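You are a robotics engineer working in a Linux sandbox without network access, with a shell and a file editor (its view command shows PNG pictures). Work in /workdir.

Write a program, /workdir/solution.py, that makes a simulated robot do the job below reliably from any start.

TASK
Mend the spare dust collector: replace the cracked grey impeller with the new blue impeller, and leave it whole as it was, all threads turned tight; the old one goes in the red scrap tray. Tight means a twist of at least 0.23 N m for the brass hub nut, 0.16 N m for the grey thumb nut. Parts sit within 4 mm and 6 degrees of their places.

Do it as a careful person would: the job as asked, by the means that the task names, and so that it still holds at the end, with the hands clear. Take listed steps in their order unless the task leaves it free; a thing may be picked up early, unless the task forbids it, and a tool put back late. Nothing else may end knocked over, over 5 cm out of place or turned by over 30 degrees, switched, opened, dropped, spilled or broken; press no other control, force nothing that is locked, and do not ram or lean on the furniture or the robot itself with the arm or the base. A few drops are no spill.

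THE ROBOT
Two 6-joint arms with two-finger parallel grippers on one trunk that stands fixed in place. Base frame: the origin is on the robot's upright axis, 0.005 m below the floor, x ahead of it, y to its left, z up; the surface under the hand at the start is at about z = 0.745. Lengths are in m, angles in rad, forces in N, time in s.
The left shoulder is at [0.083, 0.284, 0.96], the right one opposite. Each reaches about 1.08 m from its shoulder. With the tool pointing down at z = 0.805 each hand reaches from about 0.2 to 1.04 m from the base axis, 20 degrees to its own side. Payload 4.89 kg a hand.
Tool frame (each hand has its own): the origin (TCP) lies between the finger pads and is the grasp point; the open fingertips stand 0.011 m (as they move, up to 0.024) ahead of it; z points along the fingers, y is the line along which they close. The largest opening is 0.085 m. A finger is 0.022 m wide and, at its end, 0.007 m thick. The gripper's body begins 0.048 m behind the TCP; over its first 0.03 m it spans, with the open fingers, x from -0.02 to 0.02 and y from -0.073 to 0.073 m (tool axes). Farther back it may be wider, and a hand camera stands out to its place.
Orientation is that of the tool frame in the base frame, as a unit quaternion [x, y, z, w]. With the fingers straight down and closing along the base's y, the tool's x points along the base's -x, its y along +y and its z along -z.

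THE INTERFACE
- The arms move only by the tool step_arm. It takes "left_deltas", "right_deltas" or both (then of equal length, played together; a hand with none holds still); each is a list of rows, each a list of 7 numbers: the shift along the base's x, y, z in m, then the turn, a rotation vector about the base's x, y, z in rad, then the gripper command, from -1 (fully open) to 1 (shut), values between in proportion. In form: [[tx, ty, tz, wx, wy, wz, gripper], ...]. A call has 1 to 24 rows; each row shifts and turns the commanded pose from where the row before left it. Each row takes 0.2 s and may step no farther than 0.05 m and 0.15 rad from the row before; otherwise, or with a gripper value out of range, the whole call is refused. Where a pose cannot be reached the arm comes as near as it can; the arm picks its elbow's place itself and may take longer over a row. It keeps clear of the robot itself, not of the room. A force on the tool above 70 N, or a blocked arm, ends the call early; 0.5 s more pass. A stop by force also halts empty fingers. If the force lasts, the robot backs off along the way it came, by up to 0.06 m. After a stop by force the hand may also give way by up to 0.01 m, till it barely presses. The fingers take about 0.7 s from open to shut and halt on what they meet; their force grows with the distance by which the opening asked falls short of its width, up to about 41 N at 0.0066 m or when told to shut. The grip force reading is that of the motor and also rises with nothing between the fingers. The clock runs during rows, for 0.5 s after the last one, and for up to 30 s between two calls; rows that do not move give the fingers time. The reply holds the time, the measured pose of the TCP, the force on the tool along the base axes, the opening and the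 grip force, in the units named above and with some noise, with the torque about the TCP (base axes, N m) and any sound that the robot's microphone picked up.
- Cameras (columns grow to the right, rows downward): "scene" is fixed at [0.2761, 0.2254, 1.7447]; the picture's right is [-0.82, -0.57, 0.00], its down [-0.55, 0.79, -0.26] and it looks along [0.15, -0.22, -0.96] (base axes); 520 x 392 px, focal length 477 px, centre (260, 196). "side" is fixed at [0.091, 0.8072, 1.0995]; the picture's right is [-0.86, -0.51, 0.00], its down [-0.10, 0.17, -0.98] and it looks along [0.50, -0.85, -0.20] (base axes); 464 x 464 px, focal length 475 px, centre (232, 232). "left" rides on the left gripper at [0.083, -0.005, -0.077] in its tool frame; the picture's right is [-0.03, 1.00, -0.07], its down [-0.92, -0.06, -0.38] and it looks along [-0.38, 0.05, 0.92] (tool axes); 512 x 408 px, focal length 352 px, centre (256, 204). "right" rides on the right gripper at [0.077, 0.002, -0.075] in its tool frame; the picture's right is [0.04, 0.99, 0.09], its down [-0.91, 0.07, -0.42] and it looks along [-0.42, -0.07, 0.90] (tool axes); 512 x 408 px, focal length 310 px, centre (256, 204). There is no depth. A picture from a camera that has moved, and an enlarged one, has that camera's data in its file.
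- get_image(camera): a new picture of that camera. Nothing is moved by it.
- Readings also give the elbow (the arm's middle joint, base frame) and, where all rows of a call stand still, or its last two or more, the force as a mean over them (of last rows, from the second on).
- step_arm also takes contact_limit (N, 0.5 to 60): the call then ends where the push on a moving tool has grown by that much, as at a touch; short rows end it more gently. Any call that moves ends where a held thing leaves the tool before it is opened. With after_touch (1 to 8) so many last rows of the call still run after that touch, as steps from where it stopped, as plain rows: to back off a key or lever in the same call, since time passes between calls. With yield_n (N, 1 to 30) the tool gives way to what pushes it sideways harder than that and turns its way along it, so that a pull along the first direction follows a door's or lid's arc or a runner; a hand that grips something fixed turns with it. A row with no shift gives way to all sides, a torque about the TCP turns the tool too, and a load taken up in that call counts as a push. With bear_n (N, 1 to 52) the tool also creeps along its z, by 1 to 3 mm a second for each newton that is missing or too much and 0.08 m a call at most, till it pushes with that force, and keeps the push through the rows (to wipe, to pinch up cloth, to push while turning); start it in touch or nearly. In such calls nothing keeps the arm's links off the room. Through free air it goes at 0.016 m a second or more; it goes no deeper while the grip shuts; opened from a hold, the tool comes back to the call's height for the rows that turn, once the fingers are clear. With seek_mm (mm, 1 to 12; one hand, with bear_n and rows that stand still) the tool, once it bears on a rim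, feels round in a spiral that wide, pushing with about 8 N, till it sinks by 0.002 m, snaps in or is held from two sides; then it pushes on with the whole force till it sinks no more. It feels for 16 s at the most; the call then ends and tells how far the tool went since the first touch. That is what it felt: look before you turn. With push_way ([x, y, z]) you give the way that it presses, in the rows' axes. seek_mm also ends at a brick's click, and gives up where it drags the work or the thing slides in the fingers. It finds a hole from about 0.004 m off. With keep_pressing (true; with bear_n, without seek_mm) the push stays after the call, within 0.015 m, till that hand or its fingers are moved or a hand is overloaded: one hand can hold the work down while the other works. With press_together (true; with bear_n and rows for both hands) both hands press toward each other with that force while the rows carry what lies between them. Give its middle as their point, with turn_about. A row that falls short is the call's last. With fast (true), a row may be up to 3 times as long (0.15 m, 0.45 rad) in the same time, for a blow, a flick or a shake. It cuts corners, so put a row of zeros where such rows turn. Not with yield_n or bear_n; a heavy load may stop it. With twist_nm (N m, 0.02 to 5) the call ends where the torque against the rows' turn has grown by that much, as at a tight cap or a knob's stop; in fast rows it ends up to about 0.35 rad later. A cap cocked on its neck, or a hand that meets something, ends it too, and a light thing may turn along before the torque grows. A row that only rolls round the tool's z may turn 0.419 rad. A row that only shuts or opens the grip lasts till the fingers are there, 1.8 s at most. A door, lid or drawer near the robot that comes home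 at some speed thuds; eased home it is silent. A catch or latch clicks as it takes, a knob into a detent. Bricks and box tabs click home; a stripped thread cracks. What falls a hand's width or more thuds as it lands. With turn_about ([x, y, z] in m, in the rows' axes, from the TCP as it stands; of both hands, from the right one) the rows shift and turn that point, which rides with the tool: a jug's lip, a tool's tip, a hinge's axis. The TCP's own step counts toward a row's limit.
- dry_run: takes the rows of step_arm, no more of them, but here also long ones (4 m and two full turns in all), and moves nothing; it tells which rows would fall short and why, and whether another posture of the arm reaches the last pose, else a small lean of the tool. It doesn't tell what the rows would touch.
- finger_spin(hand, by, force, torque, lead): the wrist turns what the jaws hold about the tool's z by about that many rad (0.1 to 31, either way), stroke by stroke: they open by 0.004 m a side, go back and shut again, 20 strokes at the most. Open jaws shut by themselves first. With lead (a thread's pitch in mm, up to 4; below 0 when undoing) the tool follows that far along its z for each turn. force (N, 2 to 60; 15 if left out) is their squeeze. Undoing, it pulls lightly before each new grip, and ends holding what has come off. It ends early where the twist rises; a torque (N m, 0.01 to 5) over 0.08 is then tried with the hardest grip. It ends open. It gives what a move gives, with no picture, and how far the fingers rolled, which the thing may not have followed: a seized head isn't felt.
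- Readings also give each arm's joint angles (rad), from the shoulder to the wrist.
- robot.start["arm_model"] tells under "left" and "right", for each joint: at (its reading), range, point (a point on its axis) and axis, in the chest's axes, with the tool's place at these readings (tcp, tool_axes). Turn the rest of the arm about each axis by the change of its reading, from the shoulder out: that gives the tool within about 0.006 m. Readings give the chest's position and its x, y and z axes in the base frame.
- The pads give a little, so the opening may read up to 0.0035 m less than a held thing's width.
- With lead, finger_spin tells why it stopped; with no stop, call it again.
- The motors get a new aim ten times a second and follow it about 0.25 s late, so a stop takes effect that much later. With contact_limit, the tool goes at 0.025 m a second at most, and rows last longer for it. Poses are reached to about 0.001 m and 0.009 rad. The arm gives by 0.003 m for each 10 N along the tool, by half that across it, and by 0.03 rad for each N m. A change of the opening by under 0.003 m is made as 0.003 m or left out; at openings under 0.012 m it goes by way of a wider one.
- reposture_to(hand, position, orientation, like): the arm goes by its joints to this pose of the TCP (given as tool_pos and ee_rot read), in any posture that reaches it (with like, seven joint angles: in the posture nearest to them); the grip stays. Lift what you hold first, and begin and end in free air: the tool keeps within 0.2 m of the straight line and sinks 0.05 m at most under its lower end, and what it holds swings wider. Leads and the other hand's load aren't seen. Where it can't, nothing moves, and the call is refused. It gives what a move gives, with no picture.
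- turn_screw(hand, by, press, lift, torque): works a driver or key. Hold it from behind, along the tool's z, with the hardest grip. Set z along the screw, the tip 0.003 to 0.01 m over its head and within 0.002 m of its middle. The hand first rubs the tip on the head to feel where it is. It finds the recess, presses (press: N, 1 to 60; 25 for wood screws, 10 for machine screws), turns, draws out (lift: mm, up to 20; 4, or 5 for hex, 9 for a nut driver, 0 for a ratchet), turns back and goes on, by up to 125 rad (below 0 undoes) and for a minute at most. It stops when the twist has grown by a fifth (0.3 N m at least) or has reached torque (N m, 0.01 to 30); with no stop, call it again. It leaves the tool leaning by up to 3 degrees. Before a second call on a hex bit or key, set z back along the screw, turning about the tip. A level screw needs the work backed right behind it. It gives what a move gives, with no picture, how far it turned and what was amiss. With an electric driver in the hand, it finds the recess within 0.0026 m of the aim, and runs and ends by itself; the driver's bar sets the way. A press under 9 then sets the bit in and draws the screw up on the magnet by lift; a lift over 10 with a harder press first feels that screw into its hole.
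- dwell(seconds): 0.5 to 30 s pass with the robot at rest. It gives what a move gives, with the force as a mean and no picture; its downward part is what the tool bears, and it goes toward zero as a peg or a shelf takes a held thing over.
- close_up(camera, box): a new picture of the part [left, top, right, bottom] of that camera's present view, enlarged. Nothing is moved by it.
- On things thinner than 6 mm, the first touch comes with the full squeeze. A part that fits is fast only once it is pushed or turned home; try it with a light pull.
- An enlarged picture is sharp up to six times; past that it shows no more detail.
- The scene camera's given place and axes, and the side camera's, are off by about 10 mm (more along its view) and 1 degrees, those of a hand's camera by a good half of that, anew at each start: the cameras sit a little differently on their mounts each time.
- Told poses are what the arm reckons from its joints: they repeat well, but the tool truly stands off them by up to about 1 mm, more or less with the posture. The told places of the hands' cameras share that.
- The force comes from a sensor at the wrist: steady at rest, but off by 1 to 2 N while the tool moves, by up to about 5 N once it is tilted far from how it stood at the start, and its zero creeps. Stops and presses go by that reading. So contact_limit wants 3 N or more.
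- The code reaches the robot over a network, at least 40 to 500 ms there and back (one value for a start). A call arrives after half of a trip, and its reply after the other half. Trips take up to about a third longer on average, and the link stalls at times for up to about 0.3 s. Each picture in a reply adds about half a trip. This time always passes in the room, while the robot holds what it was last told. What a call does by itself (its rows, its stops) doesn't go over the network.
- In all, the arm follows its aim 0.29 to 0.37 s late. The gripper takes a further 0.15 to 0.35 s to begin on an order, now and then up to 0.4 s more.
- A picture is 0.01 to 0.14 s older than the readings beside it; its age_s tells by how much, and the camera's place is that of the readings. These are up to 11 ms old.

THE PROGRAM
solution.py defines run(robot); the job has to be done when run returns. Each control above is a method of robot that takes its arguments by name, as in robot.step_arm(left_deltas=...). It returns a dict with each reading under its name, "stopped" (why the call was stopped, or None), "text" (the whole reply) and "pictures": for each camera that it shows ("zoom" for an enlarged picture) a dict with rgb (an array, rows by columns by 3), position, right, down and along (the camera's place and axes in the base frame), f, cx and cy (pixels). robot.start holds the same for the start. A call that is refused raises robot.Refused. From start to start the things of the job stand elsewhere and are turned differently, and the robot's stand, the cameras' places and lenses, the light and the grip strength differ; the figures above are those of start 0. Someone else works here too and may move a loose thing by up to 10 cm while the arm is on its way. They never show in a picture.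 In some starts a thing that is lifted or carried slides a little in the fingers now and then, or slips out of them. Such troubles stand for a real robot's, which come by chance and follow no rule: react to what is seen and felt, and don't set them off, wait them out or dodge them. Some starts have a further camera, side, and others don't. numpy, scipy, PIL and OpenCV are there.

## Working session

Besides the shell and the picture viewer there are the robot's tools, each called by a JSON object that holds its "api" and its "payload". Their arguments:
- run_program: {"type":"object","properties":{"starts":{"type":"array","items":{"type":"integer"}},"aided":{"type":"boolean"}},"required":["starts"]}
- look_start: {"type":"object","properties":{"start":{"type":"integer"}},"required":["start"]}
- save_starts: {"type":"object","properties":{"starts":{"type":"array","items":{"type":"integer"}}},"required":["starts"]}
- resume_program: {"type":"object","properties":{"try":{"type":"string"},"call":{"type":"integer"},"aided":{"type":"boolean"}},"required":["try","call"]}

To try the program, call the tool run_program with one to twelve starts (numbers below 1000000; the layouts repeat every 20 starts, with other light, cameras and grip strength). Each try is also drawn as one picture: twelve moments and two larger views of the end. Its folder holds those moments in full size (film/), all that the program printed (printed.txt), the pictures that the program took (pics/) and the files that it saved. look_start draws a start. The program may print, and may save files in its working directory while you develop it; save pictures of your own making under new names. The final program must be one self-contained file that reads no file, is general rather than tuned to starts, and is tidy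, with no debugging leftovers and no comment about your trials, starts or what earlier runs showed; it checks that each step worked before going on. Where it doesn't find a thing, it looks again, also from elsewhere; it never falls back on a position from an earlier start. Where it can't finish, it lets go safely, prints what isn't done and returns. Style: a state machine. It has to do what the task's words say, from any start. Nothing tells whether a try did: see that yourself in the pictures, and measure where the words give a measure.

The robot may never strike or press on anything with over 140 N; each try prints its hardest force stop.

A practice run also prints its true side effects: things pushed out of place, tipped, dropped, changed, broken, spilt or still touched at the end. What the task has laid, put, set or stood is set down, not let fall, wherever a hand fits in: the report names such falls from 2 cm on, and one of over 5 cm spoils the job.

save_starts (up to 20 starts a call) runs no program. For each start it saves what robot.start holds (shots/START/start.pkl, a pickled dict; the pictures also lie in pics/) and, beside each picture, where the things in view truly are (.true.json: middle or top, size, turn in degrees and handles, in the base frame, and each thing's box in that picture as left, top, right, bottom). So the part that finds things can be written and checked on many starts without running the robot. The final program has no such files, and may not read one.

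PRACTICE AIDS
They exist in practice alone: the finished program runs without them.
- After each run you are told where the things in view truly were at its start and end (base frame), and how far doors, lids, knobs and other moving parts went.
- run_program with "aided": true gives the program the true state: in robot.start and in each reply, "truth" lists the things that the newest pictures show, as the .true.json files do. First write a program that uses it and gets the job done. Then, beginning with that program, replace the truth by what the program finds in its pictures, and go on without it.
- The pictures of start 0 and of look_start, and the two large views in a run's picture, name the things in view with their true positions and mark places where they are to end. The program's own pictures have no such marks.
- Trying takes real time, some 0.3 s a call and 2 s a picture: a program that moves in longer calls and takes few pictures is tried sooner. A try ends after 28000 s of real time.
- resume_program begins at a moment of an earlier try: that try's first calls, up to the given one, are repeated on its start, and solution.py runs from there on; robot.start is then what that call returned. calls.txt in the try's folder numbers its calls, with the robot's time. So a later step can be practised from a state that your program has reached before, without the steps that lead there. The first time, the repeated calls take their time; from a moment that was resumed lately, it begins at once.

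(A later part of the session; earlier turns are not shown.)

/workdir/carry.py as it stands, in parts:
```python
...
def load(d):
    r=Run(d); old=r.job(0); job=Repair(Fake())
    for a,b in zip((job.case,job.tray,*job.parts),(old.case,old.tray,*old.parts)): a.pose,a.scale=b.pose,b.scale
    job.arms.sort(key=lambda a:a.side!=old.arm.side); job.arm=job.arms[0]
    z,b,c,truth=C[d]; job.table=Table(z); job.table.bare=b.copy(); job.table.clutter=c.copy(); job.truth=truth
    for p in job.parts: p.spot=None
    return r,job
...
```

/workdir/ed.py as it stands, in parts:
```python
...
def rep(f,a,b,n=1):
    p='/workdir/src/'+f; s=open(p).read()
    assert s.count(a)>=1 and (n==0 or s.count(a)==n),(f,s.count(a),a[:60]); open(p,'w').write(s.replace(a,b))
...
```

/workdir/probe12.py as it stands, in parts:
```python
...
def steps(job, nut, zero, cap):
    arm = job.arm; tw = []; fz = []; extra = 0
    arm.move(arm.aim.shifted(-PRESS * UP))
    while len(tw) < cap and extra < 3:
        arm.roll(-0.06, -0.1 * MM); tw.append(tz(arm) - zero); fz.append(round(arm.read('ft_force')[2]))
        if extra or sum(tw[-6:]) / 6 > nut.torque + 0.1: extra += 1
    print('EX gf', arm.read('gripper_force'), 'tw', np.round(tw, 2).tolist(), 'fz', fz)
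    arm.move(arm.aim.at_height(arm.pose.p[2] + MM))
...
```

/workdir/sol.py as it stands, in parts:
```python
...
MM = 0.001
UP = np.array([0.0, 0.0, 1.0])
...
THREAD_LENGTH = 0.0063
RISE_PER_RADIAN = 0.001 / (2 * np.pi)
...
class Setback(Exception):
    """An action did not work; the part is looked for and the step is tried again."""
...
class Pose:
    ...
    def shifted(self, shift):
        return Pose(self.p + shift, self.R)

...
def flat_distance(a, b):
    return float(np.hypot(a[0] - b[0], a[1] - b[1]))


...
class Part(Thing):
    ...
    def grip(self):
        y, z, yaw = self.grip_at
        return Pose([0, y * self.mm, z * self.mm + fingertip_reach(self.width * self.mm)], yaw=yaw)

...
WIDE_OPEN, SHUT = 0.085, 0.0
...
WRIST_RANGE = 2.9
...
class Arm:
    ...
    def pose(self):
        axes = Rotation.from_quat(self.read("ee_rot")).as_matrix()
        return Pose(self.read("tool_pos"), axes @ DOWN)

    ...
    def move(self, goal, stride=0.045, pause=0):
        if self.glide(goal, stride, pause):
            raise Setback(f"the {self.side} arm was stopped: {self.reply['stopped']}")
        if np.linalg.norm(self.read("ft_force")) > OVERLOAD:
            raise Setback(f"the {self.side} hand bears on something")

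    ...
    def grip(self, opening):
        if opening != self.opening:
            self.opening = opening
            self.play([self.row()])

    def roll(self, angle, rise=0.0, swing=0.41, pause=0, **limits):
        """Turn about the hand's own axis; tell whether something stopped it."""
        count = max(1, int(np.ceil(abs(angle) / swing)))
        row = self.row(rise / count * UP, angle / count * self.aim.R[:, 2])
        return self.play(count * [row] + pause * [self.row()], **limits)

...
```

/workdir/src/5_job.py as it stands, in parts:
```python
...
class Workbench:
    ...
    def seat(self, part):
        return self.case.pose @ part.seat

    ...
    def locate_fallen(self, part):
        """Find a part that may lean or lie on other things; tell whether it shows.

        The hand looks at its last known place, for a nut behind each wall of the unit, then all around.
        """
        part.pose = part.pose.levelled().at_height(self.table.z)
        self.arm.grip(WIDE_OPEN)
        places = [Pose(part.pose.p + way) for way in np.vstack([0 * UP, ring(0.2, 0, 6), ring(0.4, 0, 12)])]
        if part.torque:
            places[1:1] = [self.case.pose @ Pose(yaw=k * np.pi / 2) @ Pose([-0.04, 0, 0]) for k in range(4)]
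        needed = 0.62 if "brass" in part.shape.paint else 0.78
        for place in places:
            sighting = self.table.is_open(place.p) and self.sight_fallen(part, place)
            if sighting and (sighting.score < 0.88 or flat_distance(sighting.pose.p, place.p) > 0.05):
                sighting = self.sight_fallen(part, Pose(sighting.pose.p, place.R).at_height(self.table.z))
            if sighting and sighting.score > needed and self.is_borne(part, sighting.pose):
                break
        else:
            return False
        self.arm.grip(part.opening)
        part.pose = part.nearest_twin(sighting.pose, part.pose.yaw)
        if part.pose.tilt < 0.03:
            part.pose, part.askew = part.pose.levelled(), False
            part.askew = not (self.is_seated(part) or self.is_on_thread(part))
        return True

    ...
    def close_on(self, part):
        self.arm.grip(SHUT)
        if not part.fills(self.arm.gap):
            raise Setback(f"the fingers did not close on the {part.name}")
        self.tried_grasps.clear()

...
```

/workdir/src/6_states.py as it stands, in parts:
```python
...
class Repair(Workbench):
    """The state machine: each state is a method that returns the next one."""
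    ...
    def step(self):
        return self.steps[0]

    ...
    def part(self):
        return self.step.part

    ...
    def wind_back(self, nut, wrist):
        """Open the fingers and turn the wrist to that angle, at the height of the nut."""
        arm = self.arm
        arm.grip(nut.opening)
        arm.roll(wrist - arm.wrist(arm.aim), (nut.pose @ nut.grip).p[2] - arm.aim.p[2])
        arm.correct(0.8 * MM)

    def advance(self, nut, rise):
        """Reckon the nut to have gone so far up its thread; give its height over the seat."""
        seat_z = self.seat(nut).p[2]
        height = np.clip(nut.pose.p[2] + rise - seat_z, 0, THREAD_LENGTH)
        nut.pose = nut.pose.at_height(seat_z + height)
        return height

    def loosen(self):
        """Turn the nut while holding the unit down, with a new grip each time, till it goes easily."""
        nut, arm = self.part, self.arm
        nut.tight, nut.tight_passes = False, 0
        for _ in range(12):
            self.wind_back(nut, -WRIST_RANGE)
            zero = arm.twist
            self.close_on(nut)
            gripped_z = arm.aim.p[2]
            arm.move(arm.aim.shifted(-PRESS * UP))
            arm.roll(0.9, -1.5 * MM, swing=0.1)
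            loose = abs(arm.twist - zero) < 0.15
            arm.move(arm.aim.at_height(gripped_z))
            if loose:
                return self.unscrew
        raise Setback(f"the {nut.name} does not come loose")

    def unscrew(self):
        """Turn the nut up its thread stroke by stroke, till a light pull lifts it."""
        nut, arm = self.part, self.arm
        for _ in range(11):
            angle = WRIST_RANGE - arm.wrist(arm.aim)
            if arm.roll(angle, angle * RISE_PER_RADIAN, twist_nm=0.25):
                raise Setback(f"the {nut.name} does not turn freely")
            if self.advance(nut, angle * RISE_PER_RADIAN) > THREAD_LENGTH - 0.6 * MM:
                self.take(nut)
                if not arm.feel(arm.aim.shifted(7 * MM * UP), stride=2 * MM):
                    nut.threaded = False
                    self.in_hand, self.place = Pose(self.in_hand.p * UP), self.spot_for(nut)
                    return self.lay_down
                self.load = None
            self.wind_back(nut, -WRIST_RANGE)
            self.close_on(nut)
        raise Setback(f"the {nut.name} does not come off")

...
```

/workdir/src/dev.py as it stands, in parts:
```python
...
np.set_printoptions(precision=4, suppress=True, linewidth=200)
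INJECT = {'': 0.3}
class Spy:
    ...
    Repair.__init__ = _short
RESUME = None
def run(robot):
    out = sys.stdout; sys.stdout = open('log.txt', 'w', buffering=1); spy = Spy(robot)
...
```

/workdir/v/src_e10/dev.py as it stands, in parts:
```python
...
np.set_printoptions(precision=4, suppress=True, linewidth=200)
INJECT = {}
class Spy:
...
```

```bash
cd /workdir; grep -n "PRESS\b" src/*.py | head -3; sed -n 1,60p loos.py
```

```text
src/1_geometry.py:24:PRESS = 0.005
src/6_states.py:303:            arm.move(arm.aim.shifted(-PRESS * UP))
src/6_states.py:360:        arm.move(arm.aim.shifted(-PRESS * UP))
import re,glob,sys
for f in sorted(glob.glob('runs/%s/log.txt'%sys.argv[1])):
    L=open(f).read().split('\n'); out=[]
    for i,l in enumerate(L):
        if ' w0.90 ' in l and 'd[0.0, 0.0, -1.5]' in l:
            g=lambda l:(eval(re.search(r' F (\[.*?\])',l)[1]),eval(re.search(r' T (\[.*?\])',l)[1]),float(l.split(' g ')[1].split()[1]))
            a,b,c=g(L[i-2]),g(L[i-1]),g(l)
            out.append('%5.2f %5.2f(%2.0f) %5.2f(%2.0f)'%(a[1][2],b[1][2],b[0][2],c[1][2],c[0][2]))
    if out: print(f[14:-8].rjust(3),'g%2.0f'%c[2],' | '.join(out[:10]))
```

```bash
cd /workdir && d=$(ls -d runs/023_start182); n=$(grep -n "STATE loosen take off hub nut" $d/log.txt | head -1 | cut -d: -f1); sed -n "$((n-8)),$((n+50))p" $d/log.txt | cut -c1-210
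```

```text
    fit hub nut #287 dof3 [0.516  0.1245 0.7766] yaw -99.3 tilt 0.0 sc 1.006 sup 1.00 paint 0.76 share 0.79 moved [-0.4 -0.2  0. ]
  #288 633 step l n7 d[-0.3, -0.6, -25.0] w0.00 {'contact_limit': 5} [0.5164, 0.1245, 0.8528] y36.0 t0.2 F [-0.2, -0.1, 1.0] T [0.03, -0.03, 0.02] g 0.0336 0.0 
  #289 pic left
    fit hub nut #289 dof3 [0.5157 0.1244 0.7766] yaw -99.3 tilt 0.0 sc 1.006 sup 1.00 paint 0.88 share 0.78 moved [-0.3 -0.1  0. ]
  #290 636 step l n9 d[-0.3, -0.1, -37.8] w0.00 {'contact_limit': 5} [0.5164, 0.1244, 0.8153] y36.0 t0.2 F [0.5, 0.1, 0.8] T [-0.01, 0.09, 0.04] g 0.0336 0.1 
  #291 638 step l n1 d[-0.5, -0.0, 0.5] w-0.00  [0.5154, 0.1244, 0.8154] y36.0 t0.1 F [0.4, 0.0, 0.7] T [0.0, 0.08, 0.02] g 0.0336 0.0 
  #292 640 step l n4 d[0.0, 0.0, -12.2] w0.00 {'contact_limit': 3.0} [0.5157, 0.1243, 0.8037] y36.0 t0.2 F [-0.4, -0.4, 1.0] T [0.07, -0.05, 0.06] g 0.0336 0.0 
  #293 641 step l n1 d[0.0, 0.0, 0.0] w0.00  [0.5157, 0.1243, 0.8036] y36.0 t0.2 F [-0.3, -0.3, 0.7] T [0.05, -0.03, 0.05] g 0.0336 0.0 
STATE loosen take off hub nut t=641 call=293 cpu=51
  #294 644 step l n10 d[0.0, 0.0, 0.0] w-3.85  [0.5159, 0.1241, 0.8038] y175.3 t0.2 F [0.2, -0.2, 0.5] T [0.05, 0.04, 0.03] g 0.0336 0.0 
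  #295 646 step l n1 d[0.0, 0.0, 0.0] w0.00  [0.5159, 0.1246, 0.804] y175.4 t0.4 F [-0.1, 2.1, 4.0] T [0.69, 0.16, 0.14] g 0.0223 79.8 
  #296 647 step l n1 d[0.0, 0.0, -5.0] w0.00  [0.5157, 0.1239, 0.8039] y175.4 t0.2 F [-2.0, 0.8, 12.6] T [0.89, -0.01, 0.02] g 0.0223 79.9 
  #297 650 step l n9 d[0.0, 0.0, -1.5] w0.90  [0.516, 0.1232, 0.8042] y-133.3 t0.2 F [-2.9, -2.0, 17.4] T [0.38, 0.28, 0.0] g 0.0223 79.5 
  #298 651 step l n1 d[0.0, 0.0, 6.5] w0.00  [0.516, 0.1232, 0.8042] y-133.3 t0.3 F [0.6, -3.3, 2.1] T [0.3, 0.19, 0.0] g 0.0223 80.5 
STATE unscrew take off hub nut t=651 call=298 cpu=51
  #299 654 step l n12 d[0.0, 0.0, 0.8] w4.90 {'twist_nm': 0.25} [0.5154, 0.1243, 0.8049] y147.7 t0.2 F [-0.3, -0.8, 0.7] T [0.12, 0.0, 0.0] g 0.0223 79.9 
  #300 656 step l n1 d[0.0, 0.0, 0.0] w0.00  [0.5154, 0.1243, 0.8049] y147.8 t0.2 F [-0.2, -0.9, 0.5] T [0.14, -0.02, 0.02] g 0.0329 0.0 
  #301 660 step l n15 d[0.0, 0.0, 0.0] w-5.80  [0.5158, 0.124, 0.8052] y175.3 t0.4 F [0.4, 0.0, 0.3] T [0.0, 0.06, 0.03] g 0.0329 0.0 
  #302 662 step l n1 d[0.0, 0.0, 0.0] w0.00  [0.5158, 0.1239, 0.8053] y175.4 t0.2 F [0.3, -0.4, 0.6] T [0.03, 0.04, 0.01] g 0.0223 79.6 
  #303 666 step l n15 d[0.0, 0.0, 0.9] w5.80 {'twist_nm': 0.25} [0.5158, 0.1242, 0.8059] y147.7 t0.4 F [0.0, -0.5, 0.2] T [0.04, 0.03, 0.0] g 0.0223 79.1 
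  #304 668 step l n1 d[0.0, 0.0, 0.0] w0.00  [0.5158, 0.1242, 0.8059] y147.7 t0.4 F [0.2, 0.3, 0.0] T [-0.04, 0.02, 0.02] g 0.0329 0.1 
  #305 672 step l n15 d[0.0, 0.0, 0.0] w-5.80  [0.5159, 0.1239, 0.8061] y175.2 t0.1 F [0.1, -0.3, 0.3] T [0.04, 0.0, 0.02] g 0.0329 0.1 
  #306 673 step l n1 d[0.0, 0.0, 0.0] w0.00  [0.5159, 0.124, 0.8062] y175.4 t0.1 F [0.1, 0.3, 0.6] T [0.04, 0.0, 0.0] g 0.0223 79.7 
  #307 677 step l n15 d[0.0, 0.0, 0.9] w5.80 {'twist_nm': 0.25} [0.5162, 0.1243, 0.8072] y147.5 t0.1 F [0.1, -0.3, -2.7] T [0.03, 0.04, 0.0] g 0.0223 80.4 
  #308 679 step l n1 d[0.0, 0.0, 0.0] w0.00  [0.516, 0.1243, 0.8082] y147.5 t0.1 F [-0.2, -0.3, 0.2] T [0.03, -0.02, 0.03] g 0.0329 0.3 
  #309 683 step l n15 d[0.0, 0.0, 0.0] w-5.80  [0.5159, 0.1237, 0.8078] y175.4 t0.2 F [0.1, -0.6, 0.6] T [0.1, 0.03, 0.03] g 0.0329 0.0 
  #310 684 step l n1 d[-0.1, 0.5, -1.0] w-0.00  [0.5159, 0.1246, 0.8066] y175.4 t0.2 F [-0.1, -0.7, 0.4] T [0.12, 0.0, 0.03] g 0.0329 0.0 
  #311 686 step l n1 d[0.0, 0.0, 0.0] w0.00  [0.5158, 0.1242, 0.8067] y175.4 t0.2 F [-0.3, -2.2, 0.8] T [0.07, 0.0, 0.02] g 0.0223 79.4 
  #312 690 step l n15 d[0.0, 0.0, 0.9] w5.80 {'twist_nm': 0.25} [0.5154, 0.1248, 0.8078] y147.6 t0.2 F [0.0, -0.9, -2.2] T [0.12, 0.01, 0.01] g 0.0223 79.9 
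  #313 692 step l n1 d[0.0, 0.0, 0.0] w0.00  [0.5154, 0.1248, 0.8086] y147.6 t0.2 F [-0.2, -0.4, 0.4] T [0.09, -0.02, 0.02] g 0.0331 0.0 
  #314 696 step l n15 d[0.0, 0.0, -0.0] w-5.80  [0.5155, 0.1245, 0.8083] y175.2 t0.2 F [0.4, -0.3, 0.9] T [0.06, 0.05, 0.02] g 0.0331 0.1 
  #315 697 step l n1 d[0.2, -0.1, -0.7] w0.00  [0.5155, 0.1245, 0.8076] y175.4 t0.2 F [0.2, -0.3, 0.7] T [0.06, 0.04, 0.02] g 0.0331 0.1 
  #316 698 step l n1 d[0.0, 0.0, 0.0] w0.00  [0.5155, 0.1246, 0.8077] y175.4 t0.2 F [0.3, 0.1, 1.2] T [0.07, 0.04, 0.02] g 0.0223 79.9 
  #317 702 step l n15 d[0.0, 0.0, 0.9] w5.80 {'twist_nm': 0.25} [0.5155, 0.1248, 0.8084] y147.6 t0.2 F [0.1, -0.8, -2.6] T [0.12, 0.03, 0.01] g 0.0223 80.4 
  #318 704 step l n1 d[0.0, 0.0, 0.0] w0.00  [0.5156, 0.1247, 0.8096] y147.6 t0.2 F [0.3, -0.5, 0.2] T [0.09, 0.08, 0.01] g 0.0336 0.1 
  #319 708 step l n15 d[0.0, 0.0, 0.0] w-5.80  [0.5157, 0.1244, 0.8093] y175.1 t0.0 F [-0.1, -0.3, 0.6] T [0.07, 0.0, 0.03] g 0.0336 0.2 
  #320 709 step l n1 d[0.0, -0.0, -0.7] w0.00  [0.5158, 0.1243, 0.8082] y175.3 t0.0 F [0.0, 0.0, 0.7] T [0.02, -0.01, 0.02] g 0.0336 0.0 
  #321 711 step l n1 d[0.0, 0.0, 0.0] w0.00  [0.5158, 0.1246, 0.8082] y175.3 t0.0 F [0.0, 1.0, 1.3] T [0.08, -0.03, 0.01] g 0.0223 79.5 
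  #322 716 step l n15 d[0.0, 0.0, 0.9] w5.80 {'twist_nm': 0.25} [0.5158, 0.1246, 0.8091] y147.5 t0.0 F [0.3, -0.3, -3.3] T [0.06, -0.01, 0.05] g 0.0223 79.8 
  #323 718 step l n1 d[0.0, 0.0, 0.0] w0.00  [0.5158, 0.1243, 0.8101] y147.5 t0.0 F [0.1, -0.3, 0.2] T [0.07, 0.03, 0.02] g 0.0329 0.1 
  #324 722 step l n15 d[0.0, 0.0, 0.0] w-5.80  [0.5157, 0.1252, 0.8103] y175.4 t0.3 F [0.0, -0.4, 0.3] T [0.07, 0.0, 0.02] g 0.0329 0.1 
  #325 724 step l n1 d[0.0, -0.6, -0.8] w-0.00  [0.5158, 0.124, 0.8093] y175.6 t0.3 F [0.5, 0.1, 0.6] T [-0.01, 0.07, 0.02] g 0.0329 0.1 
  #326 725 step l n1 d[0.0, 0.0, 0.0] w0.00  [0.5157, 0.1243, 0.8093] y175.6 t0.3 F [0.3, 1.4, 0.8] T [0.08, 0.03, 0.05] g 0.0223 80.0 
  #327 729 step l n15 d[0.0, 0.0, 0.9] w5.80 {'twist_nm': 0.25} [0.5159, 0.1242, 0.8101] y147.7 t0.4 F [0.4, -0.6, 0.5] T [0.08, 0.07, -0.01] g 0.0223 79.5 
  #328 731 step l n4 d[0.0, 0.0, 7.0] w0.00 {'contact_limit': 3.0} [0.5159, 0.1242, 0.8101] y147.7 t0.4 F [-0.1, -0.5, 0.0] T [0.11, 0.05, 0.02] g 0.0223 79.6 stopped in row 3 (left hand): the force on the tool
  #329 732 step l n1 d[0.0, 0.0, 0.0] w0.00  [0.5159, 0.1242, 0.8101] y147.7 t0.4 F [0.5, -0.6, 0.4] T [0.09, 0.09, 0.01] g 0.0329 0.2 
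  #330 736 step l n15 d[0.0, 0.0, -0.0] w-5.80  [0.516, 0.124, 0.8101] y175.1 t0.2 F [0.0, -0.7, 0.8] T [0.12, 0.02, 0.02] g 0.0329 0.1 
  #331 738 step l n1 d[0.0, 0.0, 0.0] w0.00  [0.5161, 0.1243, 0.8101] y175.0 t0.2 F [0.5, 0.8, 1.0] T [0.14, 0.06, 0.01] g 0.0223 79.5 
  #332 742 step l n15 d[0.0, 0.0, 0.9] w5.80 {'twist_nm': 0.25} [0.5155, 0.124, 0.8115] y147.2 t0.1 F [0.1, -0.6, 0.3] T [0.11, -0.01, 0.02] g 0.0223 79.8 
  #333 744 step l n4 d[0.0, 0.0, 7.0] w0.00 {'contact_limit': 3.0} [0.5155, 0.1242, 0.8187] y147.1 t0.1 F [0.1, -0.2, 0.2] T [0.05, 0.03, 0.01] g 0.0223 80.2 
STATE lay_down take off hub nut t=744 call=333 cpu=51
  #334 748 step l n2 d[0.0, 0.0, 63.3] w0.00  [0.5151, 0.1243, 0.8823] y147.1 t0.2 F [0.1, -0.6, 0.2] T [0.09, 0.02, 0.01] g 0.0 63.9 
Setback: the left arm was stopped: INJECTED DROP take off hub nut
STATE recover take off hub nut t=748 call=334 cpu=51
  #335 750 step l n1 d[0.0, 0.0, 0.0] w0.00  [0.5151, 0.1242, 0.8823] y147.1 t0.2 F [0.3, -0.3, 0.3] T [0.05, 0.05, 0.01] g 0.0329 0.0 
  #336 753 step l n10 d[-0.1, 0.1, 40.0] w-0.00 {'contact_limit': 6} [0.5155, 0.1244, 0.922] y147.1 t0.2 F [0.1, -0.4, 0.1] T [0.07, 0.02, 0.01] g 0.0329 0.1 
STATE inspect take off hub nut t=753 call=336 cpu=51
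  #337 755 step l n7 d[0.0, 0.0, 0.0] w-2.57  [0.5155, 0.1243, 0.922] y-0.2 t0.5 F [0.5, 0.1, 0.9] T [0.01, 0.07, 0.03] g 0.0329 0.0 
  #338 757 step l n5 d[0.9, 0.2, 191.0] w0.00  [0.5162, 0.1243, 1.1136] y0.0 t0.5 F [0.4, -0.4, 0.1] T [0.06, 0.07, 0.02] g 0.0329 0.0 
```

```bash
cd /workdir && d=runs/023_start182; grep -n "STATE loosen" $d/log.txt; n=$(grep -n "STATE loosen take off hub nut" $d/log.txt | sed -n 2p | cut -d: -f1); sed -n "$((n-12)),$((n+26))p" $d/log.txt | cut -c1-200; python3 loos.py '02[23]_*' | cut -c1-200 | head -30
```

```text
130:STATE loosen take off first thumb nut t=185 call=83 cpu=43
205:STATE loosen take off second thumb nut t=328 call=143 cpu=44
426:STATE loosen take off hub nut t=641 call=293 cpu=51
516:STATE loosen take off hub nut t=793 call=364 cpu=52
  #356 781 step l n2 d[0.0, 0.0, 0.0] w0.00  [0.5158, 0.1233, 0.8831] y42.1 t0.4 F [0.2, -0.6, 0.9] T [0.09, 0.05, 0.02] g 0.0329 0.0 
  #357 pic left
    fit case #357 dof3 [0.5154 0.124  0.733 ] yaw -99.5 tilt 0.0 sc 1.006 sup 0.93 paint 1.00 share 0.84 moved [ 0.4 -0.2  0. ]
    fit hub nut #357 dof3 [0.5159 0.1241 0.781 ] yaw 147.1 tilt 0.0 sc 1.006 sup 0.96 paint 0.88 share 1.00 moved [-0.1  0.2  0. ]
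  #358 784 step l n7 d[0.2, -0.0, -25.0] w-0.00 {'contact_limit': 5} [0.5157, 0.1235, 0.858] y42.1 t0.4 F [0.4, 0.0, 0.4] T [0.02, 0.09, 0.01] g 0.0329 0.1 
  #359 pic left
    fit hub nut #359 dof3 [0.5156 0.1244 0.781 ] yaw 147.1 tilt 0.0 sc 1.006 sup 0.95 paint 0.88 share 1.00 moved [-0.3  0.3  0. ]
  #360 787 step l n9 d[-0.3, 0.3, -37.8] w0.00 {'contact_limit': 5} [0.5154, 0.1233, 0.8207] y42.1 t0.4 F [0.4, 0.1, 0.8] T [-0.01, 0.07, 0.04] g 0.0329 0.1 
  #361 789 step l n1 d[0.2, 0.8, -0.3] w0.00  [0.5166, 0.1242, 0.8198] y42.1 t0.3 F [0.1, 0.1, 0.4] T [-0.01, 0.04, 0.03] g 0.0329 0.1 
  #362 790 step l n1 d[-0.7, 0.2, 0.4] w0.00  [0.5155, 0.1242, 0.821] y42.1 t0.3 F [0.5, -0.1, 0.7] T [0.01, 0.09, 0.03] g 0.0329 0.1 
  #363 792 step l n4 d[0.0, 0.0, -12.2] w0.00 {'contact_limit': 3.0} [0.5155, 0.1242, 0.8084] y42.1 t0.3 F [0.2, -0.1, 0.4] T [0.03, 0.04, 0.04] g 0.0329 0.1 
  #364 793 step l n1 d[0.0, 0.0, 0.0] w0.00  [0.5154, 0.1242, 0.8085] y42.1 t0.3 F [0.5, -0.3, 0.5] T [0.05, 0.11, 0.02] g 0.0329 0.1 
STATE loosen take off hub nut t=793 call=364 cpu=52
  #365 796 step l n10 d[0.0, 0.0, 0.0] w-3.96  [0.5154, 0.1242, 0.8085] y175.6 t0.1 F [0.3, -0.5, 0.4] T [0.09, 0.08, 0.03] g 0.0329 0.0 
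  #366 798 step l n1 d[0.0, 0.0, 0.0] w0.00  [0.5155, 0.1244, 0.8086] y175.8 t0.1 F [0.7, 0.5, 0.9] T [0.12, 0.1, 0.01] g 0.0223 79.7 
  #367 799 step l n1 d[0.0, 0.0, -5.0] w0.00  [0.5155, 0.1244, 0.8086] y175.8 t0.1 F [-2.4, 1.3, 13.2] T [0.17, 0.2, 0.02] g 0.0223 79.8 
  #368 802 step l n9 d[0.0, 0.0, -1.5] w0.90  [0.5164, 0.1239, 0.8077] y-134.8 t0.3 F [0.6, -0.5, 11.8] T [0.14, 0.11, -0.94] g 0.0223 79.5 
  #369 803 step l n1 d[0.0, 0.0, 6.5] w0.00  [0.5158, 0.1244, 0.8076] y-133.6 t0.3 F [1.2, -1.1, 0.7] T [-0.01, -0.05, -0.37] g 0.0223 80.2 
  #370 804 step l n1 d[0.0, 0.0, 0.0] w0.00  [0.5157, 0.1246, 0.8087] y-133.0 t0.3 F [0.1, -0.5, 0.3] T [0.09, 0.03, 0.01] g 0.0329 0.1 
  #371 806 step l n3 d[0.0, 0.0, 0.0] w-0.90  [0.5156, 0.1245, 0.8086] y175.3 t0.3 F [1.0, 0.0, -0.1] T [0.0, 0.14, 0.01] g 0.0329 0.1 
  #372 808 step l n1 d[0.0, 0.0, 0.0] w0.00  [0.5155, 0.1237, 0.8089] y175.4 t0.3 F [0.2, -2.5, 0.8] T [-0.08, 0.07, -0.02] g 0.0223 80.2 
  #373 809 step l n1 d[0.0, 0.0, -5.0] w0.00  [0.5155, 0.1237, 0.8089] y175.4 t0.3 F [-2.0, -2.0, 12.4] T [-0.06, 0.21, -0.03] g 0.0223 79.9 
  #374 812 step l n9 d[0.0, 0.0, -1.5] w0.90  [0.5164, 0.1239, 0.8076] y-135.0 t0.5 F [-0.6, 1.2, 15.5] T [-0.02, 0.17, -1.05] g 0.0223 79.0 
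  #375 813 step l n1 d[0.0, 0.0, 6.5] w0.00  [0.5158, 0.1245, 0.8077] y-133.6 t0.5 F [2.3, -0.1, 1.0] T [0.01, -0.18, -0.35] g 0.0223 79.9 
  #376 814 step l n1 d[0.0, 0.0, 0.0] w0.00  [0.5159, 0.1245, 0.8077] y-133.0 t0.1 F [0.2, -0.6, 0.6] T [0.11, 0.05, 0.04] g 0.0329 0.1 
  #377 816 step l n3 d[0.0, 0.0, 0.0] w-0.90  [0.5159, 0.1244, 0.8077] y175.4 t0.2 F [0.4, -0.6, 0.5] T [0.11, 0.09, 0.03] g 0.0329 0.2 
  #378 818 step l n1 d[0.0, 0.0, 0.0] w0.00  [0.5159, 0.1238, 0.8078] y175.5 t0.0 F [0.3, -3.0, 0.9] T [-0.01, 0.08, 0.01] g 0.0221 79.7 
  #379 819 step l n1 d[0.0, 0.0, -5.0] w0.00  [0.5159, 0.1238, 0.8078] y175.5 t0.0 F [-2.4, -2.2, 12.6] T [-0.01, 0.15, 0.02] g 0.0221 79.7 
  #380 822 step l n9 d[0.0, 0.0, -1.5] w0.90  [0.5167, 0.1237, 0.8067] y-134.7 t0.1 F [0.2, 0.1, 13.9] T [0.04, -0.03, -0.99] g 0.0223 79.5 
  #381 824 step l n1 d[0.0, 0.0, 6.5] w0.00  [0.5158, 0.1243, 0.8088] y-133.0 t0.3 F [0.2, -0.8, 0.4] T [0.12, 0.06, 0.02] g 0.0223 79.5 
  #382 826 step l n1 d[0.0, 0.0, 0.0] w0.00  [0.5158, 0.1242, 0.8078] y-133.0 t0.3 F [0.1, -0.5, 0.2] T [0.07, 0.03, 0.02] g 0.0329 0.0 
  #383 828 step l n3 d[0.0, 0.0, 0.0] w-0.90  [0.5159, 0.1241, 0.8078] y175.4 t0.2 F [0.0, -0.2, 0.3] T [0.03, 0.02, 0.03] g 0.0331 0.1 
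  #384 830 step l n1 d[0.0, 0.0, 0.0] w0.00  [0.5157, 0.1234, 0.8081] y175.5 t0.3 F [-0.3, -2.2, 0.7] T [-0.09, 0.08, 0.05] g 0.0223 80.0 
  #385 831 step l n1 d[0.0, 0.0, -5.0] w0.00  [0.5157, 0.1234, 0.8081] y175.5 t0.3 F [-2.3, -1.6, 12.9] T [-0.05, 0.16, 0.04] g 0.0223 79.6 
  #386 834 step l n9 d[0.0, 0.0, -1.5] w0.90  [0.5155, 0.1241, 0.8078] y-133.0 t0.4 F [-3.0, -0.8, 17.6] T [-0.05, 0.21, -0.01] g 0.0223 79.8 
  #387 835 step l n1 d[0.0, 0.0, 6.5] w0.00  [0.5155, 0.124, 0.8078] y-132.8 t0.4 F [0.1, -0.5, 2.6] T [0.05, 0.08, 0.01] g 0.0223 79.8 
STATE unscrew take off hub nut t=835 call=387 cpu=52
  #388 838 step l n12 d[0.0, 0.0, 0.8] w4.90 {'twist_nm': 0.25} [0.5162, 0.1235, 0.8084] y148.1 t0.5 F [1.4, -2.8, 0.5] T [0.03, 0.02, 0.04] g 0.0223 79.1 
  #389 840 step l n1 d[0.0, 0.0, 0.0] w0.00  [0.5152, 0.1245, 0.8083] y148.1 t0.2 F [0.3, -0.2, 0.3] T [0.04, 0.05, 0.03] g 0.0329 0.0 
162 g88  0.07 -0.09(11) -0.03(17) | -0.09 -0.05(10) -0.04(15)
163 g37  0.00  0.00(13) -0.03(17) |  0.00  0.08(13) -0.01(17) | -0.02  0.01(13) -0.01(19)
164 g72 -0.05  0.06(13) -0.02(17) | -0.08 -0.05(10) -0.02(14) | -0.05 -0.08(13) -0.01(17)
165 g35 -0.15 -0.07(14) -0.01(20) |  0.01 -0.03(13) -0.02(18) | -0.07  0.05(15) -0.02(20)
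166 g81 -0.02  0.15(14) -0.02(19) |  0.18 -0.06(12) -0.03(18) | -0.04 -0.05(13) -0.06(19)
167 g79 -0.08  0.11(12) -0.02(16) |  0.20  0.18(13)  0.01(15) |  0.16 -0.13(10) -0.01(16)
168 g89  0.05 -0.15(11) -0.02(18) |  0.08  0.10(14) -0.04(16) | -0.14 -0.19(10) -0.04(19)
169 g42 -0.01  0.01(13) -0.02(20) |  0.08  0.02(14) -0.01(18) |  0.17  0.02(15) -0.01(16)
170 g60  0.11  0.18(14) -0.02(17) | -0.16 -0.08(12) -0.02(17) | -0.07  0.20(14) -0.02(18)
171 g52  0.02 -0.08(14) -0.04(20) |  0.05  0.03(14) -0.01(19) |  0.16  0.19(16) -0.03(21)
172 g58  0.15 -0.12(11) -0.02(17) |  0.16 -0.09( 8) -0.02(13) |  0.12  0.09(12) -0.03(14)
173 g84  0.15 -0.20(11) -0.04(17) |  0.03 -0.07(11) -0.04(16) | -0.05  0.10(14) -0.06(18)
174 g83 -0.01  0.01(12)  0.01(17) |  0.19  0.02(12) -0.02(16) | -0.16  0.21(14) -0.02(17)
175 g67  0.03  0.05(10) -0.02(12) | -0.02 -0.18( 9) -0.02(15)
176 g68  0.06  0.17(11) -0.03(14) | -0.16 -0.07( 9) -0.01(16) | -0.09  0.01(11) -0.05(16)
177 g89  0.12  0.20(15)  0.00(18) |  0.14 -0.03(12)  0.00(18) | -0.17  0.04(13) -0.03(19)
178 g38  0.15  0.04(14) -0.02(21) | -0.03 -0.05(12) -0.02(18) | -0.12 -0.05(14) -0.03(20)
179 g92 -0.05  0.18(15) -0.03(19) |  0.09 -0.14(11) -0.05(17) | -0.01 -0.04(12) -0.03(19) | -0.02  0.01(14) -0.95(16) | -0.02 -0.02(13) -0.97(15) | -0.01 -0.03(14) -0.96(16) | -0.01 -0.02(14) -0.96(13
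180 g43 -0.08  0.09(13) -0.01(19) | -0.08 -0.04(12)  0.00(17) |  0.01  0.03(12) -0.38(11) |  0.01  0.02(12) -0.04(16) |  0.04 -0.07(13) -0.02(18)
181 g97 -0.16 -0.17(10) -0.03(19) | -0.09 -0.02(15)  0.00(16) | -0.23  0.20(16) -0.02(18)
182 g80  0.15 -0.20(12)  0.00(18) |  0.02 -0.08(14)  0.00(17) |  0.14  0.02(13)  0.00(17) |  0.01  0.02(13) -0.94(12) | -0.02 -0.03(12) -1.05(16) |  0.01  0.02(13) -0.99(14) |  0.05  0.04(13) -0.01(18
183 g32  0.01  0.03(13) -0.04(17) |  0.09  0.03(14) -0.03(18) |  0.00 -0.03(13) -0.01(18)
```

```bash
cd /workdir && cp -r src v/src_e17 && cat > e18.py <<'EOF'
from ed import *
rep('5_job.py', '''        needed = 0.62 if "brass" in part.shape.paint else 0.78
''', '''        needed = 0.62 if part in (self.hub_nut, self.new_impeller) else 0.78
''')
rep('6_states.py', '''        """Turn the nut while holding the unit down, with a new grip each time, till it goes easily."""
        nut, arm = self.part, self.arm
        nut.tight, nut.tight_passes = False, 0
''', '''        """Turn the nut while holding the unit down, with a new grip each time, till it goes easily.

        A nut that stands high may merely have caught on its thread; it is first run in a little.
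        """
        nut, arm = self.part, self.arm
        nut.tight, nut.tight_passes = False, 0
        if self.advance(nut, 0) > THREAD_LENGTH / 3:
            self.wind_back(nut, 0)
            self.close_on(nut)
            arm.roll(-WRIST_RANGE, -2 * MM, swing=0.125, twist_nm=0.1)
''')
rep('6_states.py', '''            if self.advance(nut, angle * RISE_PER_RADIAN) > THREAD_LENGTH - 0.6 * MM:
''', '''            height = self.advance(nut, angle * RISE_PER_RADIAN)
            if height > THREAD_LENGTH - 0.6 * MM or self.tries[self.step]["recover"]:
''')
rep('dev.py', "INJECT = {'': 0.3}", "INJECT = {}")
rep('dev.py', '''RESUME = None
''', '''BACKON = 1
if BACKON:
    _left = {('take off', 'first thumb nut'): 1, ('take off', 'second thumb nut'): 1, ('take off', 'hub nut'): 3}
    def _back(name):
        f = getattr(Repair, name)
        def g(self):
            key = (self.step.goal, self.part.name)
            if _left.get(key) and flat_distance(self.arm.pose.p, self.seat(self.part).p) < 0.004:
                _left[key] -= 1; print('BACKON', key)
                self.arm.grip(self.load.opening); self.arm.move(self.arm.aim.shifted(0.03 * UP)); self.arm.grip(SHUT)
                raise Setback('the BACKON of %s %s' % key)
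            return f(self)
        g.__name__ = name; setattr(Repair, name, g)
    _back('lay_down')
    _init = Repair.__init__
    def _short(self, robot): _init(self, robot); del self.steps[6:]
    Repair.__init__ = _short
RESUME = None
''')
EOF
python3 e18.py && ./build.sh dev; sed -n '/^def fallen_fit/,/^def fallen_nut_fit/p' src/2_vision.py | head -60
```

```text
def fallen_fit(thing, views, around, others):
    """Find the thing near the table point around, however it leans."""
    reach = max(thing.radius / 15, 4 * MM)
    starts = [fit(thing, views[:1], start, ANY_POSE, others, reach).pose for rise in np.arange(0, 0.11, 0.02)
              for start in candidates(thing, views[0], around[2] + rise, around, 0.14, 3, LEANING)]
    rough = sorted((fit(thing, views, start, ANY_POSE, others, reach) for start in starts),
                   key=lambda s: s.score)
    return best_fit(thing, views, [sighting.pose for sighting in rough[-4:]], ANY_POSE, others)


def fallen_nut_fit(nut, views, around, others):
```

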